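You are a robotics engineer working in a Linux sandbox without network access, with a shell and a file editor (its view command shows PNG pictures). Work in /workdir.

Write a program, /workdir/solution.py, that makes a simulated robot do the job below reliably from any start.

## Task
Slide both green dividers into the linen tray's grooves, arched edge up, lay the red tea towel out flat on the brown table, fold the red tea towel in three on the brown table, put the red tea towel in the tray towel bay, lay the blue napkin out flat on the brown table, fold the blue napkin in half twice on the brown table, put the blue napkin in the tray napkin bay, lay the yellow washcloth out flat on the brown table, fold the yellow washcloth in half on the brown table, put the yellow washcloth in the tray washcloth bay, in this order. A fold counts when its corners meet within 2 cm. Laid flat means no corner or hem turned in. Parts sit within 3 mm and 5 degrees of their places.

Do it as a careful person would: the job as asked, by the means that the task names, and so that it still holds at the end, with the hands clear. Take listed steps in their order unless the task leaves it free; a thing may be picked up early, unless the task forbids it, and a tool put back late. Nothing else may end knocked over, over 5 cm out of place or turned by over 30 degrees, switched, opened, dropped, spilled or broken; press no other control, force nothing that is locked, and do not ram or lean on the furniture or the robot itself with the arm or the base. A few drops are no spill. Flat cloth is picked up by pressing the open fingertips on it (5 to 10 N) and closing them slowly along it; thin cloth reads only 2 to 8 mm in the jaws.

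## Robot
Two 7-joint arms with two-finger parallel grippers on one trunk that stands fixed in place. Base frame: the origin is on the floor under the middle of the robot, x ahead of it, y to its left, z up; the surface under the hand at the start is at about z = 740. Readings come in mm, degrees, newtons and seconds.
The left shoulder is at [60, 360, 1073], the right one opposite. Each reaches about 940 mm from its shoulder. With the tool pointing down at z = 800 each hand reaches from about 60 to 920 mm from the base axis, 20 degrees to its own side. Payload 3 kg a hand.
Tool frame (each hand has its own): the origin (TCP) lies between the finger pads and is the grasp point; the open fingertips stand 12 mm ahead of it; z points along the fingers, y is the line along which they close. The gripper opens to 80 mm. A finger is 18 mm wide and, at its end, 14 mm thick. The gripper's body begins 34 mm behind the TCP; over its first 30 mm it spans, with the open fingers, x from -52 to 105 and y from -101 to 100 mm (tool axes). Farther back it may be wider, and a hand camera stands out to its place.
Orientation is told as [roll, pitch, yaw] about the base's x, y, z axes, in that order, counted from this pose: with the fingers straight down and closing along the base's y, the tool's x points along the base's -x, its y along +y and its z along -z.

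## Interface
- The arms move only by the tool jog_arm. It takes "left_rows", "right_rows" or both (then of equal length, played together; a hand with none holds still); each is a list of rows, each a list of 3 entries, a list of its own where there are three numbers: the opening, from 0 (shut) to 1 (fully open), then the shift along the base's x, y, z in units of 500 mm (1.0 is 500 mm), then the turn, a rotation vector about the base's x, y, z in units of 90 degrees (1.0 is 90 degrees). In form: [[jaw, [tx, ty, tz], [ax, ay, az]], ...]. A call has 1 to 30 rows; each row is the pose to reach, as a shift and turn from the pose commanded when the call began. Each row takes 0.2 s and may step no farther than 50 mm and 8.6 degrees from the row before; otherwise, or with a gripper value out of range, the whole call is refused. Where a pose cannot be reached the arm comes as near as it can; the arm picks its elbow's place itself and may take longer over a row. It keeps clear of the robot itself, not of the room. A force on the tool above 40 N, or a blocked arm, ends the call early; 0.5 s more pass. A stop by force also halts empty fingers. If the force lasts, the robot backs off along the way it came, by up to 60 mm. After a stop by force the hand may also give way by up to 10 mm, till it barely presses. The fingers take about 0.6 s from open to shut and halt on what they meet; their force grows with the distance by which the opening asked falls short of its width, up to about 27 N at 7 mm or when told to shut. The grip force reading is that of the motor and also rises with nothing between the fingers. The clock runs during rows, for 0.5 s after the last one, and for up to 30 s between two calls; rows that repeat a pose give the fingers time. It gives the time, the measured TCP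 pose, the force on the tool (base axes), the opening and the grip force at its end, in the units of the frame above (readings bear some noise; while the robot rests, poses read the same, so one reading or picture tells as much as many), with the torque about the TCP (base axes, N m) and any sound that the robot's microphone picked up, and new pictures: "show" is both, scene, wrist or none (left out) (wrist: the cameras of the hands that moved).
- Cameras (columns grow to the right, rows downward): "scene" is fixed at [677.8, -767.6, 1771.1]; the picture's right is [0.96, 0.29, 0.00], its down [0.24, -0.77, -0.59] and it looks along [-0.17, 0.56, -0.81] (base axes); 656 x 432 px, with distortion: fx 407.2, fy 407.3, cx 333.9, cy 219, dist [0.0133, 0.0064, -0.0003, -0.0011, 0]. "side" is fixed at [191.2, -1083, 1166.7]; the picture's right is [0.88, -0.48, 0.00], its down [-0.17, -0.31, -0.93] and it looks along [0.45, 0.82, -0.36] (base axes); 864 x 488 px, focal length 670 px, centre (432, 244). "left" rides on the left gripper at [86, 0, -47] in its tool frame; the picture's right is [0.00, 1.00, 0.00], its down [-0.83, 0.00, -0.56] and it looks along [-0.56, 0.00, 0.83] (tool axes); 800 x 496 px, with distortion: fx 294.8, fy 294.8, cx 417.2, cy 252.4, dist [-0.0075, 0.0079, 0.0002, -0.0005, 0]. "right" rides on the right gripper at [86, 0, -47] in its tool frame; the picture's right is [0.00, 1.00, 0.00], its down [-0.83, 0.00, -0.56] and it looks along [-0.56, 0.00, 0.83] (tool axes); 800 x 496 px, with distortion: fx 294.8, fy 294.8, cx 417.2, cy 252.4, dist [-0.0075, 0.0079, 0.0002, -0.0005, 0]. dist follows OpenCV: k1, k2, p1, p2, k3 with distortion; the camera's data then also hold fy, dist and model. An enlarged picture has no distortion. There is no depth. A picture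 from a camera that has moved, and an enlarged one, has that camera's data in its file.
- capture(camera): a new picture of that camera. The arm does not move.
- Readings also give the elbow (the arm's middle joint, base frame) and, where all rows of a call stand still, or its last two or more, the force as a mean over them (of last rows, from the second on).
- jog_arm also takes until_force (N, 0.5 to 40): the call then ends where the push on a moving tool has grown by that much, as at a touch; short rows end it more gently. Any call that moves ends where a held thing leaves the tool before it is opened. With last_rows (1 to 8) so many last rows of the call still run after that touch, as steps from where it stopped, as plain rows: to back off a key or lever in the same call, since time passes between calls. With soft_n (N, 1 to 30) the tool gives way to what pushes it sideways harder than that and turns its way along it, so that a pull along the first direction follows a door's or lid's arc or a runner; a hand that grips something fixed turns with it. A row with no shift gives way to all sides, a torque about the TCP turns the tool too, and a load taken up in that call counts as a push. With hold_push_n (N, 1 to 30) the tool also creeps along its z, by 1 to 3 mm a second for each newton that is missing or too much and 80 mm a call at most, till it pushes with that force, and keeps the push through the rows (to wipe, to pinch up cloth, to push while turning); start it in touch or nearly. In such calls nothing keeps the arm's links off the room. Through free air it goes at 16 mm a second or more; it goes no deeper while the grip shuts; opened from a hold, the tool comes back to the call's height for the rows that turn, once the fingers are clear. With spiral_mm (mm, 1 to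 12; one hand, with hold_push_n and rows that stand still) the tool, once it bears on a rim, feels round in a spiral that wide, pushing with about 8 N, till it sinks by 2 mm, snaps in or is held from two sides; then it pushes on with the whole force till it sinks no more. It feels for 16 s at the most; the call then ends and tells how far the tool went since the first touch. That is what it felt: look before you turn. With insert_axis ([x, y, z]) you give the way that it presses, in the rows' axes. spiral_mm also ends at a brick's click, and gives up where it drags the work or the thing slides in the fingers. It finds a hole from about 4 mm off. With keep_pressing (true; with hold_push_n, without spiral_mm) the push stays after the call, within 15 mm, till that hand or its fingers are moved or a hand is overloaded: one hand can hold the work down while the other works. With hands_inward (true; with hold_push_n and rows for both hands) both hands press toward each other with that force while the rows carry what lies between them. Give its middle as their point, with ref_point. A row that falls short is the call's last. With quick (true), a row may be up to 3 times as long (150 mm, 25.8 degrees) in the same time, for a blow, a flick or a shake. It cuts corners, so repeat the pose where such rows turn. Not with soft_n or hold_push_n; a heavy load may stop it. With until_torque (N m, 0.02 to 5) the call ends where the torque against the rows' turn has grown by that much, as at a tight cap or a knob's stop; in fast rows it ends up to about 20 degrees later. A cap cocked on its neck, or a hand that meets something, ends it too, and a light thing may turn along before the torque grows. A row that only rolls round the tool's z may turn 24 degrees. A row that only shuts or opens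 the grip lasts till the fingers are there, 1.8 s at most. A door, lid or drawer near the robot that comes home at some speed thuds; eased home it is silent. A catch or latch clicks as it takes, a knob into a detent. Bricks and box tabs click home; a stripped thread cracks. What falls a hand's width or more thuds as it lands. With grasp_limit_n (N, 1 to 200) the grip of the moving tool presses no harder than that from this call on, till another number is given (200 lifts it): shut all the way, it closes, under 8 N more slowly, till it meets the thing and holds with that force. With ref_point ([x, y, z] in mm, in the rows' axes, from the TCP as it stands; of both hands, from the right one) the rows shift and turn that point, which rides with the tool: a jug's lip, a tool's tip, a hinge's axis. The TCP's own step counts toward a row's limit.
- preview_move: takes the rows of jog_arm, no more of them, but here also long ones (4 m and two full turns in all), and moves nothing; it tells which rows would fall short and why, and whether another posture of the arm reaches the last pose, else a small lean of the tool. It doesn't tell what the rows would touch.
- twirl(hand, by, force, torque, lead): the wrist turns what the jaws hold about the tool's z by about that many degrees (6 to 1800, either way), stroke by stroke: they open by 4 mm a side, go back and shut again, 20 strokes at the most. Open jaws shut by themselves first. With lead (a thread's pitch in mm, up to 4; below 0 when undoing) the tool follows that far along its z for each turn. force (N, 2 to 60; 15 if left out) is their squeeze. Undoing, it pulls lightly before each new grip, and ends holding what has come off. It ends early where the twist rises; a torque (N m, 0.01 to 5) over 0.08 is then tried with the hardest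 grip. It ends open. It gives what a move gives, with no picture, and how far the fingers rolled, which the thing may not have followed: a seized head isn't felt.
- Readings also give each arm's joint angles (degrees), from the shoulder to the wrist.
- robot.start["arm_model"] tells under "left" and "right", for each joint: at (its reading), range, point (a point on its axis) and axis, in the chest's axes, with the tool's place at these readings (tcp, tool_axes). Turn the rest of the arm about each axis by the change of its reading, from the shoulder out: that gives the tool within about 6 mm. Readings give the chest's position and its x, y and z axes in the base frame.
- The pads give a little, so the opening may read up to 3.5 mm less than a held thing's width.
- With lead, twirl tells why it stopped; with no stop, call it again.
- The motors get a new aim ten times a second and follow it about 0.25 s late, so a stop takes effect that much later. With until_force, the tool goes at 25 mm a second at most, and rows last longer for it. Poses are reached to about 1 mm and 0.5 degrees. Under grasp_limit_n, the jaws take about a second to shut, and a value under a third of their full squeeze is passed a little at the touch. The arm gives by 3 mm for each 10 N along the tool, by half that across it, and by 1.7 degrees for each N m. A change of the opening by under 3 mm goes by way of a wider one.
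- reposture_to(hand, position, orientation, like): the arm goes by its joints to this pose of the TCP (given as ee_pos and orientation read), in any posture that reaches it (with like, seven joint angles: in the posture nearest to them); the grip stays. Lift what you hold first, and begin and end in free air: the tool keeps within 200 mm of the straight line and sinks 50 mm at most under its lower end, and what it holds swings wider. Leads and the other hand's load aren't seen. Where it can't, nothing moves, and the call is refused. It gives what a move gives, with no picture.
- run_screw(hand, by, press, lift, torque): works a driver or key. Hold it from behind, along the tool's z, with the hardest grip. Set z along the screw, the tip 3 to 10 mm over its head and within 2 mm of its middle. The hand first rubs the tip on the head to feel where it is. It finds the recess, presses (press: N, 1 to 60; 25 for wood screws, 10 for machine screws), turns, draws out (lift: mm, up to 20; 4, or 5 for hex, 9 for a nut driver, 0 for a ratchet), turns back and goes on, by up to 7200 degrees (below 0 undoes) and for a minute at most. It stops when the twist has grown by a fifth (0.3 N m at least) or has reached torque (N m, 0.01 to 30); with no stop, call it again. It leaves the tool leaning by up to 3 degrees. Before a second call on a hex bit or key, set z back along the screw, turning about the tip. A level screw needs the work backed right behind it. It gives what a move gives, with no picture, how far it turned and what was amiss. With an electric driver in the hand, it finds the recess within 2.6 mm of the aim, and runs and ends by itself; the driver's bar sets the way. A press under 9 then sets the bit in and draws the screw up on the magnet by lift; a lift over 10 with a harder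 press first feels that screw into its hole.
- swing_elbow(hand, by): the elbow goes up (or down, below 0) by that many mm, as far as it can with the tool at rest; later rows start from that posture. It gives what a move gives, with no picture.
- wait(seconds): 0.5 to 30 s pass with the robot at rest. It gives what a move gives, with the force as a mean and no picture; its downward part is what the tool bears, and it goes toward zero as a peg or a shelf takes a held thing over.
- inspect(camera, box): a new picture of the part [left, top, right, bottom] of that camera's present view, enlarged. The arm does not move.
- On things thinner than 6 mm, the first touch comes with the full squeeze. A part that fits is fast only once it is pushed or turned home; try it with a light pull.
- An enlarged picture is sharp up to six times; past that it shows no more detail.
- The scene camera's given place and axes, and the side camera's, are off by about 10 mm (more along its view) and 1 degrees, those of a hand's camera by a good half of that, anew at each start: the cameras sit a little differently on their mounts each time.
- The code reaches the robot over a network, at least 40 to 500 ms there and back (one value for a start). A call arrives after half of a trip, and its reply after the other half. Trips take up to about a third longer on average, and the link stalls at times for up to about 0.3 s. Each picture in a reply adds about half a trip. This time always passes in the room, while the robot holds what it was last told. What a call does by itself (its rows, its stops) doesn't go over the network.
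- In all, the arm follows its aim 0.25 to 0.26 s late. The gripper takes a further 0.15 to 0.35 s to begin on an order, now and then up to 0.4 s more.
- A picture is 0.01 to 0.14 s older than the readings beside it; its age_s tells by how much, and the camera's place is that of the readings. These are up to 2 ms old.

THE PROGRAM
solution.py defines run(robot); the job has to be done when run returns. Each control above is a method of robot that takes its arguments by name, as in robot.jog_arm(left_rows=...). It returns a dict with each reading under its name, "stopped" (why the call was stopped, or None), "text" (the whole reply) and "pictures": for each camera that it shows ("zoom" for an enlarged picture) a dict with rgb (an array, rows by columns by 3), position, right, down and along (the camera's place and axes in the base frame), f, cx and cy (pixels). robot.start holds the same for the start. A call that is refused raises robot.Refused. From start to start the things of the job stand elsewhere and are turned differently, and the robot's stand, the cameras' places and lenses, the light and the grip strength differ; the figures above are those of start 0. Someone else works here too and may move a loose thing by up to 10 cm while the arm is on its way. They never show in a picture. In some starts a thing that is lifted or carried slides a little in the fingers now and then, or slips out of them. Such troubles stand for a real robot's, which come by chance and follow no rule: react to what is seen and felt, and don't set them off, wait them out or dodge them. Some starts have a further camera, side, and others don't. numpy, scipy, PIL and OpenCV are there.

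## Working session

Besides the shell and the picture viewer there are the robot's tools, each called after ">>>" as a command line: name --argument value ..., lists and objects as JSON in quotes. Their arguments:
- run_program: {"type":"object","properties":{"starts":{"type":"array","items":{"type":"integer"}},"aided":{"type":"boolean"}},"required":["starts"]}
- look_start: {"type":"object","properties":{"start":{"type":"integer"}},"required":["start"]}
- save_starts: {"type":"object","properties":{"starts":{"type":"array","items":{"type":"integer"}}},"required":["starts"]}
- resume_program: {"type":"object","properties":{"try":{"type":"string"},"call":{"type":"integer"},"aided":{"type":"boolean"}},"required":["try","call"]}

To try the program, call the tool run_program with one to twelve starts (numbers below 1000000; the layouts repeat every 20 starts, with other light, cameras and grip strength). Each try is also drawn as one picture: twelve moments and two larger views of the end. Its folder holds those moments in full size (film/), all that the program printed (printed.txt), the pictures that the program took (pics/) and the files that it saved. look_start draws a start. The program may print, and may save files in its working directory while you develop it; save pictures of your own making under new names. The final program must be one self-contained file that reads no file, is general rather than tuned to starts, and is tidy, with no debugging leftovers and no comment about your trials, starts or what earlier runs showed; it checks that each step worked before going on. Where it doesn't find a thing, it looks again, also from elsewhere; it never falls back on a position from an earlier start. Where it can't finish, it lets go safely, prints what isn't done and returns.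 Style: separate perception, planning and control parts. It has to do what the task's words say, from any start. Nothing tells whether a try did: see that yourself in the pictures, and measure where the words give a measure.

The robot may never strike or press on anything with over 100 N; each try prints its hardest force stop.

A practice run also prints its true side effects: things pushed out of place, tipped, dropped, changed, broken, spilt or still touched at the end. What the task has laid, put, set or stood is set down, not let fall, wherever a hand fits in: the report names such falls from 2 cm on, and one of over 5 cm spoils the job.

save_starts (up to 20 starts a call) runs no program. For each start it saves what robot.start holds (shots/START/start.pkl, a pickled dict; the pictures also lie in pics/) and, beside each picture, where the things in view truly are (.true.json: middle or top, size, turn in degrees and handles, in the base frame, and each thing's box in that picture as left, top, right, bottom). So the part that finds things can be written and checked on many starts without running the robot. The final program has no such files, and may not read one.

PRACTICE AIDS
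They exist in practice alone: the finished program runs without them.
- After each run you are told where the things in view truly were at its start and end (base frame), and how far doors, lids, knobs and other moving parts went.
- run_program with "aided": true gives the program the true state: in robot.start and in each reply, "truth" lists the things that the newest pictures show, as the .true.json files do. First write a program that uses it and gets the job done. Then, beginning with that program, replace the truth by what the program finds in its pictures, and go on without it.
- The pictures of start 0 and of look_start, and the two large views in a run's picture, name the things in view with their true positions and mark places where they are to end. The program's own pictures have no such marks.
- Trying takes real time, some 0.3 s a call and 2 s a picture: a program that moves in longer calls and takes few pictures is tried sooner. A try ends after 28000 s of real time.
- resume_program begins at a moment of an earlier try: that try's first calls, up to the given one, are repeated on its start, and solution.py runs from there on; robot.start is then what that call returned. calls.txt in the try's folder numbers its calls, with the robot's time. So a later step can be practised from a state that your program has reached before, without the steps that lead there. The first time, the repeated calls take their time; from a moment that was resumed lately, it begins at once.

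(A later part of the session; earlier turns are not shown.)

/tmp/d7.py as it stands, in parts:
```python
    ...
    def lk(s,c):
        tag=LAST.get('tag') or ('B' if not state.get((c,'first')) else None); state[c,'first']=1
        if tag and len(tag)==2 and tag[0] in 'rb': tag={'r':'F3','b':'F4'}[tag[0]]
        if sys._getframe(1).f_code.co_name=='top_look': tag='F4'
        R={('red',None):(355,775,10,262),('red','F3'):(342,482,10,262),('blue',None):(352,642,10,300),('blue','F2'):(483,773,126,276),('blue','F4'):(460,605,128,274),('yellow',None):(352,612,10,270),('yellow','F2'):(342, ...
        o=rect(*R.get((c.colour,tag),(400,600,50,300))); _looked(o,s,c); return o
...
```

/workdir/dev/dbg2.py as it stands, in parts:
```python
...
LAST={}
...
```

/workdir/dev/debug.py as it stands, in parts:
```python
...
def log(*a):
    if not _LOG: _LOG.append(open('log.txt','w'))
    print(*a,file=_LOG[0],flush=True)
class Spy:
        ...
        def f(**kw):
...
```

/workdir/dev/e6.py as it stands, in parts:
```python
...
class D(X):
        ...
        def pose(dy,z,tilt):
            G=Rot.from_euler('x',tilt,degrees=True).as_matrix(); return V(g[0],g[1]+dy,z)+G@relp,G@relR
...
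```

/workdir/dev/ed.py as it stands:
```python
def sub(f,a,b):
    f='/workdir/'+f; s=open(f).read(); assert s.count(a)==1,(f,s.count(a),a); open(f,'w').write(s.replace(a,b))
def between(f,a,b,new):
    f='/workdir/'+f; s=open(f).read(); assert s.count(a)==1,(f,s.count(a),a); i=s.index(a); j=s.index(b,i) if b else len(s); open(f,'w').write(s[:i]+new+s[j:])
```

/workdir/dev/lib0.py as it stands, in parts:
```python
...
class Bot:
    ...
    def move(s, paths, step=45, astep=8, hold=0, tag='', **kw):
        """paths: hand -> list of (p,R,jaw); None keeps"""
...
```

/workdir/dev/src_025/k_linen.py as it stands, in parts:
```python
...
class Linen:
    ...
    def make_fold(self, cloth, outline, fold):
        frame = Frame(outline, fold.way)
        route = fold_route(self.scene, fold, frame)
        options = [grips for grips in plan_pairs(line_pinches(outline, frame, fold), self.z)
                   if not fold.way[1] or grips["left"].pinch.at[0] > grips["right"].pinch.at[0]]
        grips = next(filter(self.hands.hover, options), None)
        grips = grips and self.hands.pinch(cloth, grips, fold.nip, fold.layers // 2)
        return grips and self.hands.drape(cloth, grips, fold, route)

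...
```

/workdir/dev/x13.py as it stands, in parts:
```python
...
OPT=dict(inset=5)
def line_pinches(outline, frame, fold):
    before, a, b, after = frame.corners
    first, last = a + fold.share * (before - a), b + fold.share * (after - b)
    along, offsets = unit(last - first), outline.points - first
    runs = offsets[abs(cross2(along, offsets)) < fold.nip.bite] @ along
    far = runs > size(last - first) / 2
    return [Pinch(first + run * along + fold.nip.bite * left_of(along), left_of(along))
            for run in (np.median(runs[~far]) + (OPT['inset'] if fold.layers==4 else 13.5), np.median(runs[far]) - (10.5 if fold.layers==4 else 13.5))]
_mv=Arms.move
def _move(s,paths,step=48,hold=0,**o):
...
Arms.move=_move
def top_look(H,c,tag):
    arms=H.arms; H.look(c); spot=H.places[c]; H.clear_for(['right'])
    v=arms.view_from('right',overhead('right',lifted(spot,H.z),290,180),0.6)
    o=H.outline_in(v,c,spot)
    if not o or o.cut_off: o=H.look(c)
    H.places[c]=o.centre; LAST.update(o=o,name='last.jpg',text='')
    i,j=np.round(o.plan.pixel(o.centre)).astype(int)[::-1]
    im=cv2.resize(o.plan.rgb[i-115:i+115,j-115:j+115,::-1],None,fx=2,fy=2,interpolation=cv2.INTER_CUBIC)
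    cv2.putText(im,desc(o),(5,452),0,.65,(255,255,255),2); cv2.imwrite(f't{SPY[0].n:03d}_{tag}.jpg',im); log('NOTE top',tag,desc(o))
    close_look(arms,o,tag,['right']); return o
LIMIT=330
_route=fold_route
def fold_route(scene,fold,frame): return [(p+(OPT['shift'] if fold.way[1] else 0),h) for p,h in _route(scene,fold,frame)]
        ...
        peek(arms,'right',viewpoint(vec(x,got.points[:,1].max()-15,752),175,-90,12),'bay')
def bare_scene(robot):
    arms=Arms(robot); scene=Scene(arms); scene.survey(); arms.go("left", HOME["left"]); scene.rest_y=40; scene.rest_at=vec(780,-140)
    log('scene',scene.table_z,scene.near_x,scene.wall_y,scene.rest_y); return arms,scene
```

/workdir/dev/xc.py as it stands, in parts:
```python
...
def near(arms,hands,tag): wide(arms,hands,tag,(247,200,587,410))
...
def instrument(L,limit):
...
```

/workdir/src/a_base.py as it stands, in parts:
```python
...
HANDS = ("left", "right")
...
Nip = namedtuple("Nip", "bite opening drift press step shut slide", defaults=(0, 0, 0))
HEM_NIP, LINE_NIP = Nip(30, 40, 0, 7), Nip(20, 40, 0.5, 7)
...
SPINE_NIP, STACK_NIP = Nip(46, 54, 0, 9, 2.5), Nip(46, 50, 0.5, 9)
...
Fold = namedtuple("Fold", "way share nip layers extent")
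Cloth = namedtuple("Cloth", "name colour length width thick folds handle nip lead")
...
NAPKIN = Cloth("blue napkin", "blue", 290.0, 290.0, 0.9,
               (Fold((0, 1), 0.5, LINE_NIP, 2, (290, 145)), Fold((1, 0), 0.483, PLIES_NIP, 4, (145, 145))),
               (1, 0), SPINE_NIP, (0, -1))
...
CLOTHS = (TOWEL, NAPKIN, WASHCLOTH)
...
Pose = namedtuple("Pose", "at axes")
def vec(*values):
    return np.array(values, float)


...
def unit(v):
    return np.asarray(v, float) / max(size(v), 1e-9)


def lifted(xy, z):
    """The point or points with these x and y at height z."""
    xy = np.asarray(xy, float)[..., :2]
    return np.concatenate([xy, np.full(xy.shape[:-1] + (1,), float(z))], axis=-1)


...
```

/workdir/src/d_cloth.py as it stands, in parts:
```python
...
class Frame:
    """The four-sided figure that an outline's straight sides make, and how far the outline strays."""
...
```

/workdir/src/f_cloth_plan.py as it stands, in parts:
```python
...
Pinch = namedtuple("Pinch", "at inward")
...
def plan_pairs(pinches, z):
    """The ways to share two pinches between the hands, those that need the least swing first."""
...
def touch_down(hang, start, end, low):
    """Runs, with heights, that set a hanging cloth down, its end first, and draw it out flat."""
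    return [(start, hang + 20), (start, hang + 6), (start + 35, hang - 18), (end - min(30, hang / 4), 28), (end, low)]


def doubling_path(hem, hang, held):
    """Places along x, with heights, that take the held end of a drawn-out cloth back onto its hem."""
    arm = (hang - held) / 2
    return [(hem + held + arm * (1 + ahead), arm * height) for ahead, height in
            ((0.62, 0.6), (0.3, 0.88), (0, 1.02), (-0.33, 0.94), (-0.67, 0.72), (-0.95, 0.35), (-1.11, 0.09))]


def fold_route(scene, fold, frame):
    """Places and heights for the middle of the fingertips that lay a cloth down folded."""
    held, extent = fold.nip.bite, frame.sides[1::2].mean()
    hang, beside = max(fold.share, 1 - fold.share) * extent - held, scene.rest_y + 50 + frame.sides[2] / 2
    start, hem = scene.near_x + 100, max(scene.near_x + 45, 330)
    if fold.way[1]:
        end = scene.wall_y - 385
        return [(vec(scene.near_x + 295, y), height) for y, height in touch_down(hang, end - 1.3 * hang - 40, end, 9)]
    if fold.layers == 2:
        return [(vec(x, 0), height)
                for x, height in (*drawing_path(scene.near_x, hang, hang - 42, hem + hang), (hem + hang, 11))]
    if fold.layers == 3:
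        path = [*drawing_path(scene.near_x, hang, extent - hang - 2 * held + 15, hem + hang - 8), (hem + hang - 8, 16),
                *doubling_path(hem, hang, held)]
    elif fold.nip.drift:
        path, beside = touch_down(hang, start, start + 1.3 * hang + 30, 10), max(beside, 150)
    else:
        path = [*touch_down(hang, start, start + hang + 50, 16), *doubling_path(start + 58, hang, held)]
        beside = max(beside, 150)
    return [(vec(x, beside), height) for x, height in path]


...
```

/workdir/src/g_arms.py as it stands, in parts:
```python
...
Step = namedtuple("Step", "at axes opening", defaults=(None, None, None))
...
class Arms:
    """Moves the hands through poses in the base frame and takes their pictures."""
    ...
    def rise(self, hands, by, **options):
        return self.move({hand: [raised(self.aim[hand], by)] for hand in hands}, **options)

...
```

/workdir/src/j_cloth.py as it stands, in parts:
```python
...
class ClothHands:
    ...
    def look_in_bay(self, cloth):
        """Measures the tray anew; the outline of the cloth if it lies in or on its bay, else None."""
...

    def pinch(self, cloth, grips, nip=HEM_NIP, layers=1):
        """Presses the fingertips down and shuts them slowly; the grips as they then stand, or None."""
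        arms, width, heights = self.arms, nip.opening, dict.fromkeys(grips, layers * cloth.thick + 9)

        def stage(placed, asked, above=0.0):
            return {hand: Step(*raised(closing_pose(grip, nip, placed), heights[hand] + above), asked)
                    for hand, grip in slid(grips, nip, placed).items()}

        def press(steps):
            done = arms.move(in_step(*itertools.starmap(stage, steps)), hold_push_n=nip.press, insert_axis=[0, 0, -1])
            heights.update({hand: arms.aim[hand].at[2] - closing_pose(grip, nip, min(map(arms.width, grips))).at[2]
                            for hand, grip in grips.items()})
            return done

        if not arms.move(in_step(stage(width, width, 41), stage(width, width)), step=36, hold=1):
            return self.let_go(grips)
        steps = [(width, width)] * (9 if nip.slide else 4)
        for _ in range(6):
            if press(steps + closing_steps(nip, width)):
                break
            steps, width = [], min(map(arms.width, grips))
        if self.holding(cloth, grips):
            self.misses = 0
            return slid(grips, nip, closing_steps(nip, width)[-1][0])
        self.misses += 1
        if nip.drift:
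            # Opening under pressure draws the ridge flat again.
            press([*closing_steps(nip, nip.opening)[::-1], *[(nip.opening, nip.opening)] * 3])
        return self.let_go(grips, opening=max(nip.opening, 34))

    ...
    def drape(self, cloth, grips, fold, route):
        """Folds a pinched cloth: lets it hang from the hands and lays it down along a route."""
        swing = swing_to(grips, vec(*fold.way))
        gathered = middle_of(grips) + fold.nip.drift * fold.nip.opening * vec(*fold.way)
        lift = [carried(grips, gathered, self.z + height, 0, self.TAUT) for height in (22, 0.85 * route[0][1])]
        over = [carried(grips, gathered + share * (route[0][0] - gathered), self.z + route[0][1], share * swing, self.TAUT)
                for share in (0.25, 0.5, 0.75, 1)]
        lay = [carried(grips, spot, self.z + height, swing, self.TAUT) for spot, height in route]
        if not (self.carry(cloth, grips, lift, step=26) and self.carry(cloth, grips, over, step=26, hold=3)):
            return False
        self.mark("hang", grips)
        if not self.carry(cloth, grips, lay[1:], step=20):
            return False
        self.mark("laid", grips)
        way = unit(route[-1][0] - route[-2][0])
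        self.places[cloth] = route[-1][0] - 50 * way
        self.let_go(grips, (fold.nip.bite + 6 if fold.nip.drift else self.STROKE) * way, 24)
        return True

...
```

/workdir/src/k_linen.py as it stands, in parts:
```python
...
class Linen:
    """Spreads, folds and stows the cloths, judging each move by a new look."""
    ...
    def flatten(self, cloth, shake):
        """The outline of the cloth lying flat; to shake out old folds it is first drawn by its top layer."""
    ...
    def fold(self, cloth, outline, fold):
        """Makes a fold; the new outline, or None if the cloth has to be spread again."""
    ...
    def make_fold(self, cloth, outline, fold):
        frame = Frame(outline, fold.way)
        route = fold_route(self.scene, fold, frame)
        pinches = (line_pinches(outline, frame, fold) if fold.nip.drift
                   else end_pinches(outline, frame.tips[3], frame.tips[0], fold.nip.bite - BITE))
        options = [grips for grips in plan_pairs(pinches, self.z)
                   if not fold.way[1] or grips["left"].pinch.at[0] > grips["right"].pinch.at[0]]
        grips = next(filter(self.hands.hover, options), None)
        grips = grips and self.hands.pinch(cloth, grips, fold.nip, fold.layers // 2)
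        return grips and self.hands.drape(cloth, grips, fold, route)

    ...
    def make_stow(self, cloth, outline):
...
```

View /workdir/v/a.png

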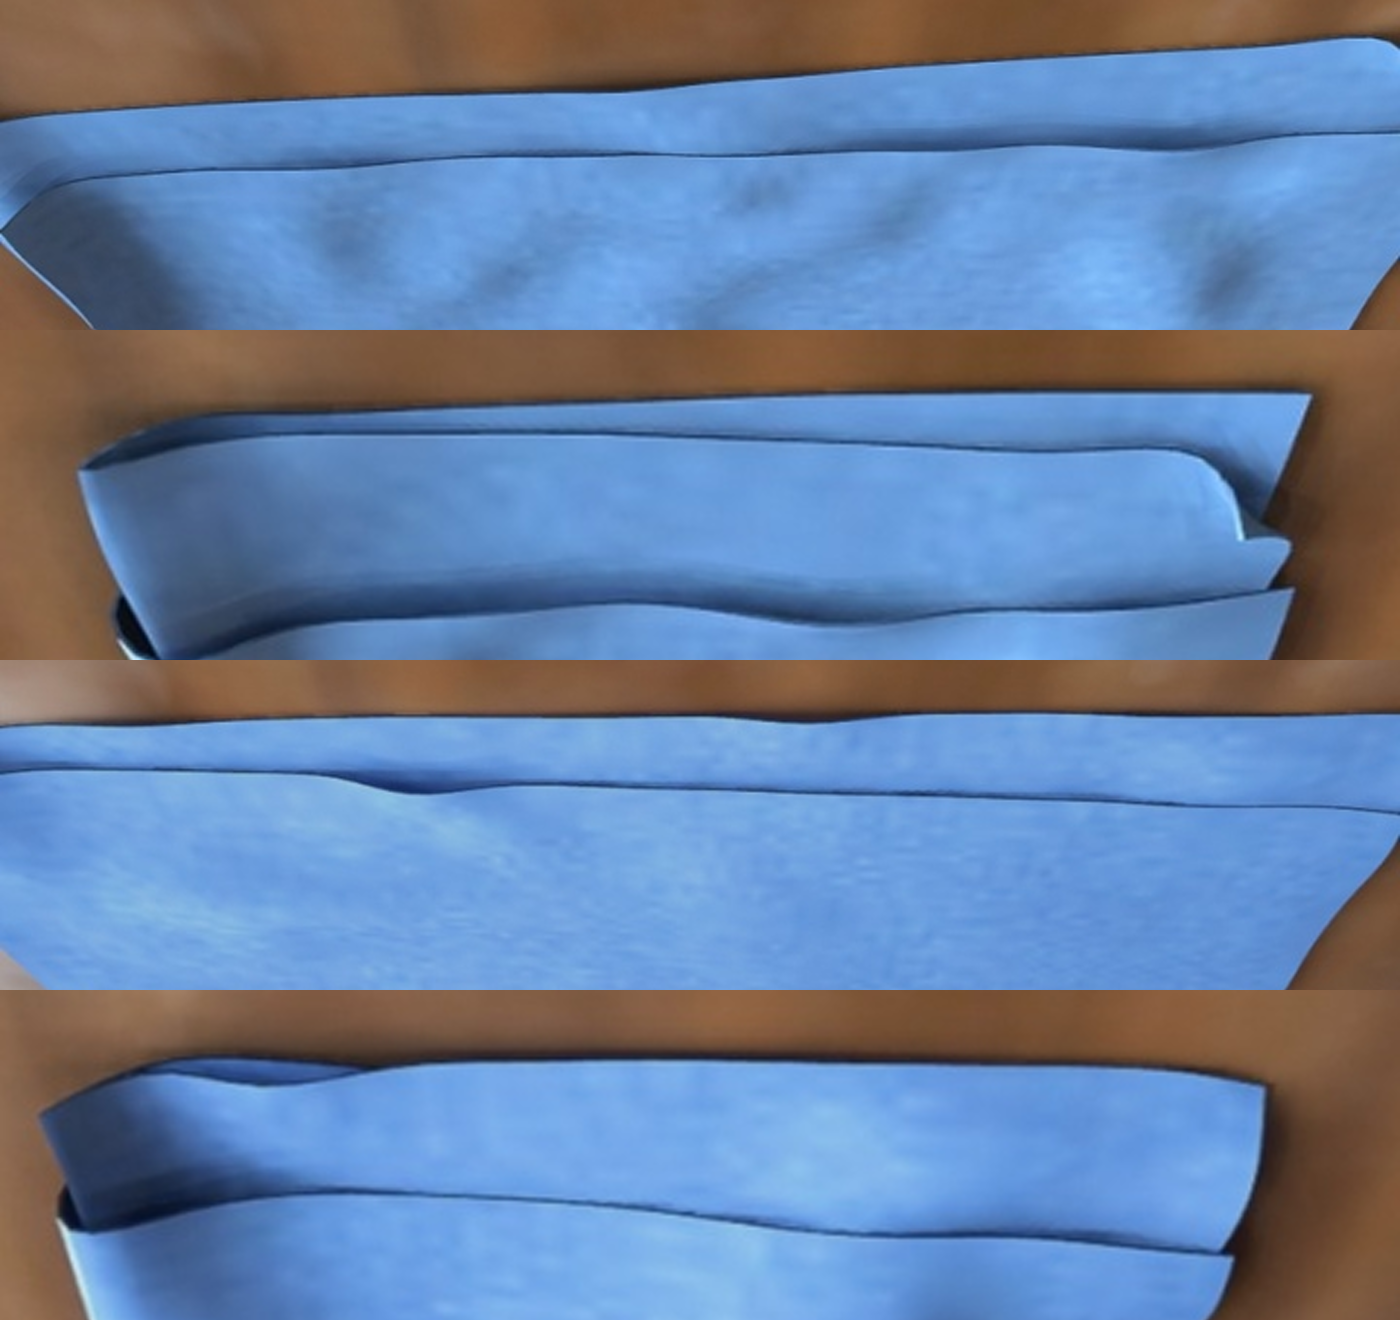

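```bash
cd /workdir; PYTHONPATH=dev python3 - <<'E'
from ed import *
sub('src/j_cloth.py','def pinch(self, cloth, grips, nip=HEM_NIP, layers=1):','def pinch(self, cloth, grips, nip=HEM_NIP, layers=1, above=41):')
sub('src/j_cloth.py','stage(width, width, 41)','stage(width, width, above)')
sub('src/j_cloth.py','def stage(placed, asked, above=0.0):','def stage(placed, asked, higher=0.0):')
sub('src/j_cloth.py','heights[hand] + above), asked)','heights[hand] + higher), asked)')
sub('src/f_cloth_plan.py','vec(scene.near_x + 295, y)','vec(scene.near_x + 255, y)')
sub('src/f_cloth_plan.py','''    elif fold.nip.drift:
        path, beside = touch_down(hang, start, start + 1.3 * hang + 30, 10), max(beside, 150)
    else:
        path = [*touch_down(hang, start, start + hang + 50, 16), *doubling_path(start + 58, hang, held)]
        beside = max(beside, 150)
''','''    else:
        path, beside = touch_down(hang, start, start + 1.3 * hang + 10, 10), max(beside, 150)
''')
between('src/k_linen.py','        pinches = (line_pinches','                   if not fold.way[1]','''        options = [grips for grips in plan_pairs(line_pinches(outline, frame, fold), self.z)
''')
sub('src/j_cloth.py','(fold.nip.bite + 6 if fold.nip.drift else self.STROKE) * way','(fold.nip.bite + 6) * way')
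sub('src/a_base.py','Fold((0, 1), 0.5, LINE_NIP','Fold((0, 1), 0.503, LINE_NIP')
s=open('dev/x13.py').read()
s=s[:s.index('_mv=Arms.move')]+s[s.index('def top_look'):s.index('LIMIT=330')]+'''
LIMIT=345
# first opening, slide, first press, lift, second opening, second press, inset, stow shut
A,B,C,D=(40,0,7,14,34,7,15),(44,0,7,26,26,2.5,15),(40,1.75,7,8,34,4,15),(56,0,5,12,26,2.5,22)
PLAN={0:A+(0,),5:A+(3.2,),17:A+(2.4,),6:B+(0,),7:B+(3.2,),9:B+(2.4,),10:C+(3.2,),11:C+(0,),19:C+(2.4,),15:D+(2.4,),16:D+(3.2,),1:D+(0,)}
_flat=is_flat
def is_flat(o,c,l): return _flat(o,c,l+3)
def EXP(robot,key):
    w1,slide,p1,lift,w2,p2,OPT['inset'],gentle=PLAN[key]; T,N,W=CLOTHS
    arms,scene=bare_scene(robot); L=Linen(arms,scene); instrument(L,LIMIT); H=L.hands; LAST['var']=str(gentle)
    o=L.fold(N,L.flatten(N,shake=False),N.folds[0]); LAST['two']=True; scene.rest_y=50
    n1,n2=Nip(w1/2,w1,.5,p1,0,2.2,slide),Nip(w2/2,w2,.5,p2); f=N.folds[1]._replace(share=.5,nip=n1)
    frame=Frame(o,f.way); grips=next(filter(H.hover,plan_pairs(line_pinches(o,frame,f),H.z)))
    grips=H.pinch(N,grips,n1,2)
    arms.rise(HANDS,lift+2,step=8,hold=1); near(arms,['right'],'lifted')
    arms.move({h:[Step(opening=w2)] for h in HANDS},hold=1); near(arms,HANDS,'reopen')
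    def moved(g):
        d=(w2-w1)/2*g.pinch.inward; return g._replace(pinch=Pinch(g.pinch.at+d,g.pinch.inward),pose=Pose(g.pose.at+lifted(d,0),g.pose.axes))
    grips=H.pinch(N,{h:moved(g) for h,g in grips.items()},n2,-4,0)
    lg=H.let_go; H.let_go=lambda g,s=(0,0),op=34: lg(g,unit(s)*(w1/2+w2/2+.6*lift+8),op)
    if grips: H.drape(N,grips,f._replace(nip=n2),fold_route(scene,f._replace(nip=n1._replace(bite=w1/2+8)),frame))
    LAST['two']=False; H.let_go=lg
    o=top_look(H,N,'F')
    if o.area>.31*290*290 or arms.reading['t']>400: return
    Cloth.nip=property(lambda c:SPINE_NIP._replace(shut=gentle))
    L.make_stow(N,o); H.look_in_bay(N)
'''+s[s.index('def bare_scene'):]
open('dev/x14.py','w').write(s)
E
dev/build.sh dev/xc.py dev/x14.py; cd /tmp; sed -i "s/('blue','F2'):(483,773,126,276)/('blue','F2'):(410,700,116,266)/" d7.py; python3 d7.py 10 15 6; grep -v inspect log.txt | sed 's/ F\[[^]]*\]//g; s/ g[0-9.]* J\[[^]]*\] E\[[^]]*\]//g' | sed -E 's/-?[0-9]\.[0-9]+e-[0-9]+/0/g; s/([0-9])\.[0-9]+/\1/g' | tail -42 | head -22| cut -c1-200
```

```text
10
  121
  0
15
  120
  0
6
  120
  0
   LOOK blue area 0 sides [148, 288, 148, 288] cut [0. 0. 0. 0.] bulge 1 at [555. 191.]
NOTE FOLD blue 2 True 148 288 148 288 c0 b0 B288x148 t=50
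[22] fly<<genexpr> t=52 hand posi orie like  l:[533,302,883][0,-11,-90] w24 r:[420,269,886][0,0,0] w24
[23] fly<<genexpr> t=55 hand posi orie like  l:[533,302,883][0,-11,-90] w24 r:[533,84,883][0,-11,89] w24
[24] pinch<EXP t=57  l:[555,257,764][0,-11,-90] w44 r:[555,129,764][0,-11,89] w44
[25] press<pinch t=62 hold inse  l:[555,257,764][0,-12,-90] w3 r:[555,129,764][0,-11,89] w3
   PINCH EXP True [3, 3]
[26] EXP<<module> t=64  l:[555,257,792][0,-12,-90] w3 r:[555,129,792][0,-11,89] w3
[27] EXP<<module> t=65  l:[555,257,792][0,-12,-90] w26 r:[555,129,792][0,-11,89] w26
[28] pinch<EXP t=66  l:[555,257,758][0,-11,-90] w26 r:[555,129,758][0,-12,89] w26
[29] press<pinch t=70 hold inse  l:[555,257,758][0,-11,-90] w3 r:[555,129,758][0,-11,89] w3
   PINCH EXP True [3, 3]
[30] carry<drape t=72  l:[555,261,865][0,-12,-90] w3 r:[555,125,865][0,-12,90] w3
[31] carry<drape t=75  l:[400,241,886][0,-11,-90] w3 r:[400,106,886][0,-12,89] w3
NOTE drape hang [3, 3]
[32] carry<drape t=78  l:[558,241,762][0,-12,-90] w3 r:[558,106,762][0,-11,89] w3
NOTE drape laid [3, 3]
[33] let_go<<lambda> t=79  l:[558,241,762][0,-12,-90] w24 r:[558,106,762][0,-11,89] w24
[34] let_go<<lambda> t=81  l:[616,241,787][0,-12,-90] w24 r:[616,106,787][0,-11,89] w24
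[35] let_go<<lambda> t=82  l:[616,241,887][0,-12,-90] w24 r:[616,106,887][0,-11,89] w24
   LOOK blue area 0 sides [144, 143, 144, 143] cut [0. 0. 0. 0.] bulge 1 at [532 201. ]
[36] fly<clear_for t=85 hand posi orie like  l:[330,470,1120][0,0,-89] w24 r:[616,106,887][0,-11,89] w24
```

```bash
cd /workdir; python3 - <<'E'
import re,glob,collections
T=collections.Counter(); N=collections.Counter()
for f in glob.glob('runs/028*/log.txt'):
    t0=0; prev=''
    for l in open(f):
        m=re.match(r'\[\d+\] (\S+) t=([\d.]+)',l)
        if 'LOOK' in l: prev='afterlook '
        if m:
            k=prev+m[1]; T[k]+=float(m[2])-t0; N[k]+=1; t0=float(m[2]); prev=''
tot=sum(T.values())
for k,v in T.most_common(24): print(f'{k:40s}{N[k]:4d} {v/N[k]:5.1f} {100*v/tot:5.1f}%')
E
sed -n '/^scene/,$p' runs/028_start6/log.txt | sed 's/ F\[[^]]*\]//g; s/ g[0-9.]* J\[[^]]*\] E\[[^]]*\]//g; s/hand posi orie like//' | sed -E 's/([0-9])\.[0-9]+([],])/\1\2/g' | sed -n 37,58p | cut -c1-150
```

```text
press<pinch                              122   8.7  23.8%
fly<view_of                              109   3.7   9.0%
afterlook fly<<genexpr>                   90   3.8   7.7%
carry<spread                              68   4.4   6.7%
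fly<clear_for                             69   3.2   4.9%
fly<<genexpr>                             73   2.9   4.8%
carry<trail                               38   5.0   4.3%
carry<drape                               52   3.6   4.2%
view_of<look                             109   1.5   3.7%
let_go<spread                             96   1.7   3.6%
survey<bare_scene                         60   2.4   3.2%
let_go<shift                              72   1.7   2.8%
carry<shift                               24   4.6   2.5%
bare_scene<EXP                            12   7.1   1.9%
pinch<spread                              39   2.1   1.8%
let_go<drape                              45   1.7   1.7%
let_go<trail                              57   1.3   1.7%
carry<lay_in                              18   3.0   1.2%
let_go<carry                              27   1.8   1.1%
pinch<shift                               24   1.9   1.0%
spread<open_out                           27   1.7   1.0%
afterlook fly<clear_for                   10   4.5   1.0%
pinch<trail                               21   1.9   0.9%
let_go<pinch                              21   1.7   0.8%
[36] let_go<shift t=98.5  l:[726,496,775][-0,0,-90] w33.4
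[37] let_go<shift t=99.7  l:[726,496,799][-0,0,-90] w33.4
[38] let_go<shift t=100.9  l:[726,494,901][-0,0,-90] w33.4
[39] fly<view_of t=104.8   l:[513,89,1162][0,23,-0] w33.4 r:[399,-380,1049][-0,0,60] w80.0
[40] view_of<look t=106.5  l:[513,90,1162][-0,24,-0] w79.7
[41] inspect view_of<look
   LOOK blue area 0.434 sides [459, 232, 342, 46] cut [106.   2.  14.  11.] bulge 66 at [430.   89]
[42] fly<<genexpr> t=109.4   l:[513,90,1163][-0,24,-0] w79.7 r:[487,-34,882][-0,0,39] w80.0
[43] fly<<genexpr> t=112.1   l:[429,333,883][0,3,10] w79.7 r:[487,-33,882][0,0,39] w80.0
[44] preview_move can_move<can_spread
[45] pinch<spread t=114.1  l:[433,307,763][-0,4,10] w39.7 r:[491,-4,763][0,0,39] w40.1
[46] press<pinch t=126.0 hold inse  l:[437,290,754][-0,3,10] w1.6 r:[482,9,754][0,-0,39] w1.8
   PINCH spread True [1, 1]
[47] carry<spread t=129.7  l:[400,382,1049][0,0,1] w1.6 r:[400,93,1049][-0,0,30] w2.1
[48] spread<open_out t=132.2 unti STOP in row 8 (left hand): the force on the tool changed by as much as was asked; the commanded p l:[399,415,1051][-
[49] carry<spread t=137.6  l:[611,413,756][0,0,1] w1.6 r:[611,64,759][0,0,30] w1.8
[50] let_go<spread t=139.6  l:[611,415,758][0,0,1] w24.6 r:[611,64,758][0,0,30] w24.0
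[51] let_go<spread t=141.5  l:[656,415,781][0,0,1] w24.6 r:[655,63,782][0,0,30] w24.0
[52] let_go<spread t=142.7  l:[656,415,883][0,0,1] w24.6 r:[656,64,882][0,0,30] w24.0
[53] fly<clear_for t=145.8   l:[657,415,883][0,0,1] w24.6 r:[399,-380,1049][-0,0,60] w24.0
[54] fly<view_of t=148.1   l:[578,238,1162][0,23,-0] w24.6 r:[400,-379,1049][-0,0,60] w24.0
[55] view_of<look t=149.6  l:[578,239,1162][-0,24,0] w79.5
```

>>> run_program --starts '[0,5,17,6,7,9,10,11,19,15,16,1]' --aided true

```text
start 0: the program ran to its end; ended at 384 s after 154 calls; force stops 0; side effects: none; picture: runs/029_start0/film.png
truly, at the start (base frame, mm): tray divider middle [779.0, -143.0, 771.0], turned 1.0 degrees; tray divider middle [827.0, -142.0, 771.0], turned 1.0 degrees; red tea towel middle [449.0, 341.0, 761.0]; brown table top [655.0, -60.0, 740.0], turned 90.0 degrees; tray towel bay top [434.0, -480.0, 748.0], turned 90.0 degrees; blue napkin middle [675.0, 374.0, 756.0]; tray napkin bay top [625.0, -480.0, 748.0], turned 90.0 degrees; yellow washcloth middle [716.0, 123.0, 758.0]; tray washcloth bay top [817.0, -480.0, 748.0], turned 90.0 degrees; slotted rest middle [803.0, -142.0, 750.0], turned -89.0 degrees; linen tray middle [625.0, -480.0, 762.0], turned 0.0 degrees
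truly, at the end (base frame, mm): tray divider middle [779.0, -143.0, 771.0], turned 1.0 degrees; tray divider middle [827.0, -142.0, 771.0], turned 1.0 degrees; red tea towel middle [445.0, 498.0, 759.0]; brown table top [655.0, -60.0, 740.0], turned 90.0 degrees; tray towel bay top [434.0, -480.0, 748.0], turned 90.0 degrees; blue napkin middle [628.0, -464.0, 756.0]; tray napkin bay top [625.0, -480.0, 748.0], turned 90.0 degrees; yellow washcloth middle [718.0, 498.0, 761.0]; tray washcloth bay top [817.0, -480.0, 748.0], turned 90.0 degrees; linen tray middle [625.0, -480.0, 762.0], turned 0.0 degrees; slotted rest middle [803.0, -142.0, 750.0], turned -89.0 degrees

start 5: the program ran to its end; ended at 350 s after 138 calls; force stops 0; side effects: none; picture: runs/029_start5/film.png
truly, at the start (base frame, mm): tray divider middle [786.0, -131.0, 771.0], turned 2.0 degrees; tray divider middle [834.0, -129.0, 771.0], turned 2.0 degrees; red tea towel middle [449.0, 340.0, 761.0]; brown table top [655.0, -60.0, 740.0], turned 90.0 degrees; tray towel bay top [434.0, -480.0, 748.0], turned 90.0 degrees; blue napkin middle [675.0, 374.0, 756.0]; tray napkin bay top [625.0, -480.0, 748.0], turned 90.0 degrees; yellow washcloth middle [716.0, 122.0, 758.0]; tray washcloth bay top [817.0, -480.0, 748.0], turned 90.0 degrees; linen tray middle [625.0, -480.0, 762.0], turned 0.0 degrees; slotted rest middle [810.0, -130.0, 750.0], turned -88.0 degrees
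truly, at the end (base frame, mm): tray divider middle [786.0, -131.0, 771.0], turned 2.0 degrees; tray divider middle [834.0, -129.0, 771.0], turned 2.0 degrees; red tea towel middle [462.0, 485.0, 755.0]; brown table top [655.0, -60.0, 740.0], turned 90.0 degrees; tray towel bay top [434.0, -480.0, 748.0], turned 90.0 degrees; blue napkin middle [625.0, -466.0, 753.0]; tray napkin bay top [625.0, -480.0, 748.0], turned 90.0 degrees; yellow washcloth middle [715.0, 495.0, 761.0]; tray washcloth bay top [817.0, -480.0, 748.0], turned 90.0 degrees; linen tray middle [625.0, -480.0, 762.0], turned 0.0 degrees

start 17: the program ran to its end; ended at 418 s after 153 calls; force stops 0; side effects: none; picture: runs/029_start17/film.png
truly, at the start (base frame, mm): tray divider middle [763.0, -152.0, 771.0], turned -6.0 degrees; tray divider middle [811.0, -157.0, 771.0], turned -6.0 degrees; red tea towel middle [449.0, 341.0, 761.0]; brown table top [655.0, -60.0, 740.0], turned 90.0 degrees; tray towel bay top [434.0, -480.0, 748.0], turned 90.0 degrees; blue napkin middle [675.0, 374.0, 756.0]; tray napkin bay top [625.0, -480.0, 748.0], turned 90.0 degrees; yellow washcloth middle [716.0, 123.0, 758.0]; tray washcloth bay top [817.0, -480.0, 748.0], turned 90.0 degrees; linen tray middle [625.0, -480.0, 762.0], turned 0.0 degrees; slotted rest middle [787.0, -154.0, 750.0], turned -96.0 degrees
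truly, at the end (base frame, mm): tray divider middle [763.0, -152.0, 771.0], turned -6.0 degrees; tray divider middle [811.0, -157.0, 771.0], turned -6.0 degrees; red tea towel middle [463.0, 497.0, 758.0]; brown table top [655.0, -60.0, 740.0], turned 90.0 degrees; tray towel bay top [434.0, -480.0, 748.0], turned 90.0 degrees; blue napkin middle [623.0, -476.0, 754.0]; tray napkin bay top [625.0, -480.0, 748.0], turned 90.0 degrees; yellow washcloth middle [721.0, 491.0, 760.0]; tray washcloth bay top [817.0, -480.0, 748.0], turned 90.0 degrees; linen tray middle [625.0, -480.0, 762.0], turned 0.0 degrees; slotted rest middle [787.0, -154.0, 750.0], turned -96.0 degrees

start 6: the program ran to its end; ended at 364 s after 127 calls; force stops 0; side effects: none; picture: runs/029_start6/film.png
truly, at the start (base frame, mm): tray divider middle [775.0, -142.0, 771.0], turned 16.0 degrees; tray divider middle [821.0, -129.0, 771.0], turned 16.0 degrees; red tea towel middle [449.0, 341.0, 761.0]; brown table top [655.0, -60.0, 740.0], turned 90.0 degrees; tray towel bay top [434.0, -480.0, 748.0], turned 90.0 degrees; blue napkin middle [675.0, 374.0, 756.0]; tray napkin bay top [625.0, -480.0, 748.0], turned 90.0 degrees; yellow washcloth middle [716.0, 123.0, 758.0]; tray washcloth bay top [817.0, -480.0, 748.0], turned 90.0 degrees; slotted rest middle [798.0, -136.0, 750.0], turned -74.0 degrees; linen tray middle [625.0, -480.0, 762.0], turned 0.0 degrees
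truly, at the end (base frame, mm): tray divider middle [775.0, -142.0, 771.0], turned 16.0 degrees; tray divider middle [821.0, -129.0, 771.0], turned 16.0 degrees; red tea towel middle [447.0, 485.0, 758.0]; brown table top [655.0, -60.0, 740.0], turned 90.0 degrees; tray towel bay top [434.0, -480.0, 748.0], turned 90.0 degrees; blue napkin middle [518.0, 237.0, 743.0]; tray napkin bay top [625.0, -480.0, 748.0], turned 90.0 degrees; yellow washcloth middle [714.0, 487.0, 759.0]; tray washcloth bay top [817.0, -480.0, 748.0], turned 90.0 degrees; slotted rest middle [798.0, -136.0, 750.0], turned -74.0 degrees
cene.rest_y=50
               ~~~~~~~~~^^^^^^^^^^^^^^^
  File "solution.py", line 2051, in _w
    r=g(*a,**k); after(r,*a,**k); return r
  File "solution.py", line 1907, in flatten
    raise Unfinished(f"the {cloth.name} would not lie flat")
<run_path>.Unfinished: the blue napkin would not lie flat

start 7: the program ran to its end; ended at 351 s after 123 calls; force stops 0; side effects: none; picture: runs/029_start7/film.png
truly, at the start (base frame, mm): tray divider middle [790.0, -138.0, 771.0], turned 7.0 degrees; tray divider middle [838.0, -132.0, 771.0], turned 7.0 degrees; red tea towel middle [449.0, 341.0, 761.0]; brown table top [655.0, -60.0, 740.0], turned 90.0 degrees; tray towel bay top [434.0, -480.0, 748.0], turned 90.0 degrees; blue napkin middle [675.0, 374.0, 756.0]; tray napkin bay top [625.0, -480.0, 748.0], turned 90.0 degrees; yellow washcloth middle [716.0, 123.0, 758.0]; tray washcloth bay top [817.0, -480.0, 748.0], turned 90.0 degrees; linen tray middle [625.0, -480.0, 762.0], turned 0.0 degrees; slotted rest middle [814.0, -135.0, 750.0], turned -83.0 degrees
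truly, at the end (base frame, mm): tray divider middle [790.0, -138.0, 771.0], turned 7.0 degrees; tray divider middle [838.0, -132.0, 771.0], turned 7.0 degrees; red tea towel middle [483.0, 502.0, 760.0]; brown table top [655.0, -60.0, 740.0], turned 90.0 degrees; tray towel bay top [434.0, -480.0, 748.0], turned 90.0 degrees; blue napkin middle [603.0, 279.0, 744.0]; tray napkin bay top [625.0, -480.0, 748.0], turned 90.0 degrees; yellow washcloth middle [724.0, 503.0, 761.0]; tray washcloth bay top [817.0, -480.0, 748.0], turned 90.0 degrees; slotted rest middle [814.0, -135.0, 750.0], turned -83.0 degrees
cene.rest_y=50
               ~~~~~~~~~^^^^^^^^^^^^^^^
  File "solution.py", line 2051, in _w
    r=g(*a,**k); after(r,*a,**k); return r
  File "solution.py", line 1907, in flatten
    raise Unfinished(f"the {cloth.name} would not lie flat")
<run_path>.Unfinished: the blue napkin would not lie flat

start 9: the program ran to its end; ended at 411 s after 147 calls; force stops 0; side effects: none; picture: runs/029_start9/film.png
truly, at the start (base frame, mm): tray divider middle [700.0, -126.0, 771.0], turned -20.0 degrees; tray divider middle [745.0, -143.0, 771.0], turned -20.0 degrees; red tea towel middle [449.0, 341.0, 761.0]; brown table top [655.0, -60.0, 740.0], turned 90.0 degrees; tray towel bay top [434.0, -480.0, 748.0], turned 90.0 degrees; blue napkin middle [675.0, 374.0, 756.0]; tray napkin bay top [625.0, -480.0, 748.0], turned 90.0 degrees; yellow washcloth middle [716.0, 123.0, 758.0]; tray washcloth bay top [817.0, -480.0, 748.0], turned 90.0 degrees; slotted rest middle [722.0, -135.0, 750.0], turned -110.0 degrees
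truly, at the end (base frame, mm): tray divider middle [700.0, -126.0, 771.0], turned -20.0 degrees; tray divider middle [745.0, -143.0, 771.0], turned -20.0 degrees; red tea towel middle [459.0, 500.0, 759.0]; brown table top [655.0, -60.0, 740.0], turned 90.0 degrees; tray towel bay top [434.0, -480.0, 748.0], turned 90.0 degrees; blue napkin middle [621.0, -475.0, 758.0]; tray napkin bay top [625.0, -480.0, 748.0], turned 90.0 degrees; yellow washcloth middle [722.0, 499.0, 761.0]; tray washcloth bay top [817.0, -480.0, 748.0], turned 90.0 degrees; linen tray middle [625.0, -480.0, 762.0], turned 0.0 degrees; slotted rest middle [722.0, -135.0, 750.0], turned -110.0 degrees

start 10: the program ran to its end; ended at 389 s after 151 calls; force stops 0; side effects: none; picture: runs/029_start10/film.png
truly, at the start (base frame, mm): tray divider middle [765.0, -152.0, 771.0], turned -9.0 degrees; tray divider middle [812.0, -159.0, 771.0], turned -9.0 degrees; red tea towel middle [449.0, 340.0, 761.0]; brown table top [655.0, -60.0, 740.0], turned 90.0 degrees; tray towel bay top [434.0, -480.0, 748.0], turned 90.0 degrees; blue napkin middle [675.0, 374.0, 756.0]; tray napkin bay top [625.0, -480.0, 748.0], turned 90.0 degrees; yellow washcloth middle [716.0, 122.0, 758.0]; tray washcloth bay top [817.0, -480.0, 748.0], turned 90.0 degrees; linen tray middle [625.0, -480.0, 762.0], turned 0.0 degrees; slotted rest middle [789.0, -156.0, 750.0], turned -99.0 degrees
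truly, at the end (base frame, mm): tray divider middle [765.0, -152.0, 771.0], turned -9.0 degrees; tray divider middle [812.0, -159.0, 771.0], turned -9.0 degrees; red tea towel middle [460.0, 498.0, 757.0]; brown table top [655.0, -60.0, 740.0], turned 90.0 degrees; tray towel bay top [434.0, -480.0, 748.0], turned 90.0 degrees; blue napkin middle [625.0, -463.0, 754.0]; tray napkin bay top [625.0, -480.0, 748.0], turned 90.0 degrees; yellow washcloth middle [727.0, 493.0, 759.0]; tray washcloth bay top [817.0, -480.0, 748.0], turned 90.0 degrees; linen tray middle [625.0, -480.0, 762.0], turned 0.0 degrees; slotted rest middle [789.0, -156.0, 750.0], turned -99.0 degrees

start 11: the program ran to its end; ended at 335 s after 136 calls; force stops 0; side effects: none; picture: runs/029_start11/film.png
truly, at the start (base frame, mm): tray divider middle [762.0, -142.0, 771.0], turned 16.0 degrees; tray divider middle [808.0, -129.0, 771.0], turned 16.0 degrees; red tea towel middle [449.0, 341.0, 761.0]; brown table top [655.0, -60.0, 740.0], turned 90.0 degrees; tray towel bay top [434.0, -480.0, 748.0], turned 90.0 degrees; blue napkin middle [675.0, 374.0, 756.0]; tray napkin bay top [625.0, -480.0, 748.0], turned 90.0 degrees; yellow washcloth middle [716.0, 123.0, 758.0]; tray washcloth bay top [817.0, -480.0, 748.0], turned 90.0 degrees; slotted rest middle [785.0, -136.0, 750.0], turned -74.0 degrees; linen tray middle [625.0, -480.0, 762.0], turned 0.0 degrees
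truly, at the end (base frame, mm): tray divider middle [762.0, -142.0, 771.0], turned 16.0 degrees; tray divider middle [808.0, -129.0, 771.0], turned 16.0 degrees; red tea towel middle [471.0, 483.0, 760.0]; brown table top [655.0, -60.0, 740.0], turned 90.0 degrees; tray towel bay top [434.0, -480.0, 748.0], turned 90.0 degrees; blue napkin middle [626.0, -474.0, 753.0]; tray napkin bay top [625.0, -480.0, 748.0], turned 90.0 degrees; yellow washcloth middle [728.0, 474.0, 762.0]; tray washcloth bay top [817.0, -480.0, 748.0], turned 90.0 degrees; linen tray middle [625.0, -480.0, 762.0], turned 0.0 degrees; slotted rest middle [785.0, -136.0, 750.0], turned -74.0 degrees

start 19: the program ran to its end; ended at 347 s after 136 calls; force stops 0; side effects: none; picture: runs/029_start19/film.png
truly, at the start (base frame, mm): tray divider middle [715.0, -118.0, 771.0], turned -26.0 degrees; tray divider middle [758.0, -139.0, 771.0], turned -26.0 degrees; red tea towel middle [449.0, 341.0, 761.0]; brown table top [655.0, -60.0, 740.0], turned 90.0 degrees; tray towel bay top [434.0, -480.0, 748.0], turned 90.0 degrees; blue napkin middle [675.0, 374.0, 756.0]; tray napkin bay top [625.0, -480.0, 748.0], turned 90.0 degrees; yellow washcloth middle [716.0, 123.0, 758.0]; tray washcloth bay top [817.0, -480.0, 748.0], turned 90.0 degrees; slotted rest middle [736.0, -128.0, 750.0], turned -116.0 degrees; linen tray middle [625.0, -480.0, 762.0], turned 0.0 degrees
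truly, at the end (base frame, mm): tray divider middle [715.0, -118.0, 771.0], turned -26.0 degrees; tray divider middle [758.0, -139.0, 771.0], turned -26.0 degrees; red tea towel middle [448.0, 465.0, 755.0]; brown table top [655.0, -60.0, 740.0], turned 90.0 degrees; tray towel bay top [434.0, -480.0, 748.0], turned 90.0 degrees; blue napkin middle [643.0, -475.0, 759.0]; tray napkin bay top [625.0, -480.0, 748.0], turned 90.0 degrees; yellow washcloth middle [721.0, 477.0, 758.0]; tray washcloth bay top [817.0, -480.0, 748.0], turned 90.0 degrees; linen tray middle [625.0, -480.0, 762.0], turned 0.0 degrees; slotted rest middle [736.0, -128.0, 750.0], turned -116.0 degrees

start 15: the program ran to its end; ended at 347 s after 111 calls; force stops 0; side effects: none; picture: runs/029_start15/film.png
truly, at the start (base frame, mm): tray divider middle [719.0, -132.0, 771.0], turned -6.0 degrees; tray divider middle [767.0, -137.0, 771.0], turned -6.0 degrees; red tea towel middle [449.0, 341.0, 761.0]; brown table top [655.0, -60.0, 740.0], turned 90.0 degrees; tray towel bay top [434.0, -480.0, 748.0], turned 90.0 degrees; blue napkin middle [675.0, 374.0, 756.0]; tray napkin bay top [625.0, -480.0, 748.0], turned 90.0 degrees; yellow washcloth middle [716.0, 123.0, 758.0]; tray washcloth bay top [817.0, -480.0, 748.0], turned 90.0 degrees; slotted rest middle [743.0, -135.0, 750.0], turned -96.0 degrees; linen tray middle [625.0, -480.0, 762.0], turned 0.0 degrees
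truly, at the end (base frame, mm): tray divider middle [719.0, -132.0, 771.0], turned -6.0 degrees; tray divider middle [767.0, -137.0, 771.0], turned -6.0 degrees; red tea towel middle [466.0, 487.0, 757.0]; brown table top [655.0, -60.0, 740.0], turned 90.0 degrees; tray towel bay top [434.0, -480.0, 748.0], turned 90.0 degrees; blue napkin middle [585.0, 260.0, 745.0]; tray napkin bay top [625.0, -480.0, 748.0], turned 90.0 degrees; yellow washcloth middle [728.0, 493.0, 763.0]; tray washcloth bay top [817.0, -480.0, 748.0], turned 90.0 degrees; slotted rest middle [743.0, -135.0, 750.0], turned -96.0 degrees
cene.rest_y=50
               ~~~~~~~~~^^^^^^^^^^^^^^^
  File "solution.py", line 2051, in _w
    r=g(*a,**k); after(r,*a,**k); return r
  File "solution.py", line 1907, in flatten
    raise Unfinished(f"the {cloth.name} would not lie flat")
<run_path>.Unfinished: the blue napkin would not lie flat

start 16: the program ran to its end; ended at 418 s after 148 calls; force stops 0; side effects: none; picture: runs/029_start16/film.png
truly, at the start (base frame, mm): tray divider middle [715.0, -157.0, 771.0], turned 27.0 degrees; tray divider middle [758.0, -136.0, 771.0], turned 27.0 degrees; red tea towel middle [449.0, 340.0, 761.0]; brown table top [655.0, -60.0, 740.0], turned 90.0 degrees; tray towel bay top [434.0, -480.0, 748.0], turned 90.0 degrees; blue napkin middle [675.0, 374.0, 756.0]; tray napkin bay top [625.0, -480.0, 748.0], turned 90.0 degrees; yellow washcloth middle [716.0, 122.0, 758.0]; tray washcloth bay top [817.0, -480.0, 748.0], turned 90.0 degrees; slotted rest middle [736.0, -147.0, 750.0], turned -63.0 degrees; linen tray middle [625.0, -480.0, 762.0], turned 0.0 degrees
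truly, at the end (base frame, mm): tray divider middle [715.0, -157.0, 771.0], turned 27.0 degrees; tray divider middle [758.0, -136.0, 771.0], turned 27.0 degrees; red tea towel middle [469.0, 496.0, 760.0]; brown table top [655.0, -60.0, 740.0], turned 90.0 degrees; tray towel bay top [434.0, -480.0, 748.0], turned 90.0 degrees; blue napkin middle [503.0, 183.0, 747.0]; tray napkin bay top [625.0, -480.0, 748.0], turned 90.0 degrees; yellow washcloth middle [717.0, 494.0, 762.0]; tray washcloth bay top [817.0, -480.0, 748.0], turned 90.0 degrees; slotted rest middle [736.0, -147.0, 750.0], turned -63.0 degrees

start 1: the program ran to its end; ended at 375 s after 149 calls; force stops 0; side effects: none; picture: runs/029_start1/film.png
truly, at the start (base frame, mm): tray divider middle [652.0, -155.0, 771.0], turned 9.0 degrees; tray divider middle [699.0, -147.0, 771.0], turned 9.0 degrees; red tea towel middle [449.0, 341.0, 761.0]; brown table top [655.0, -60.0, 740.0], turned 90.0 degrees; tray towel bay top [434.0, -480.0, 748.0], turned 90.0 degrees; blue napkin middle [675.0, 374.0, 756.0]; tray napkin bay top [625.0, -480.0, 748.0], turned 90.0 degrees; yellow washcloth middle [716.0, 123.0, 758.0]; tray washcloth bay top [817.0, -480.0, 748.0], turned 90.0 degrees; slotted rest middle [675.0, -151.0, 750.0], turned -81.0 degrees; linen tray middle [625.0, -480.0, 762.0], turned 0.0 degrees
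truly, at the end (base frame, mm): tray divider middle [652.0, -155.0, 771.0], turned 9.0 degrees; tray divider middle [699.0, -147.0, 771.0], turned 9.0 degrees; red tea towel middle [489.0, 494.0, 756.0]; brown table top [655.0, -60.0, 740.0], turned 90.0 degrees; tray towel bay top [434.0, -480.0, 748.0], turned 90.0 degrees; blue napkin middle [644.0, -467.0, 758.0]; tray napkin bay top [625.0, -480.0, 748.0], turned 90.0 degrees; yellow washcloth middle [713.0, 480.0, 763.0]; tray washcloth bay top [817.0, -480.0, 748.0], turned 90.0 degrees; linen tray middle [625.0, -480.0, 762.0], turned 0.0 degrees; slotted rest middle [675.0, -151.0, 750.0], turned -81.0 degrees
```

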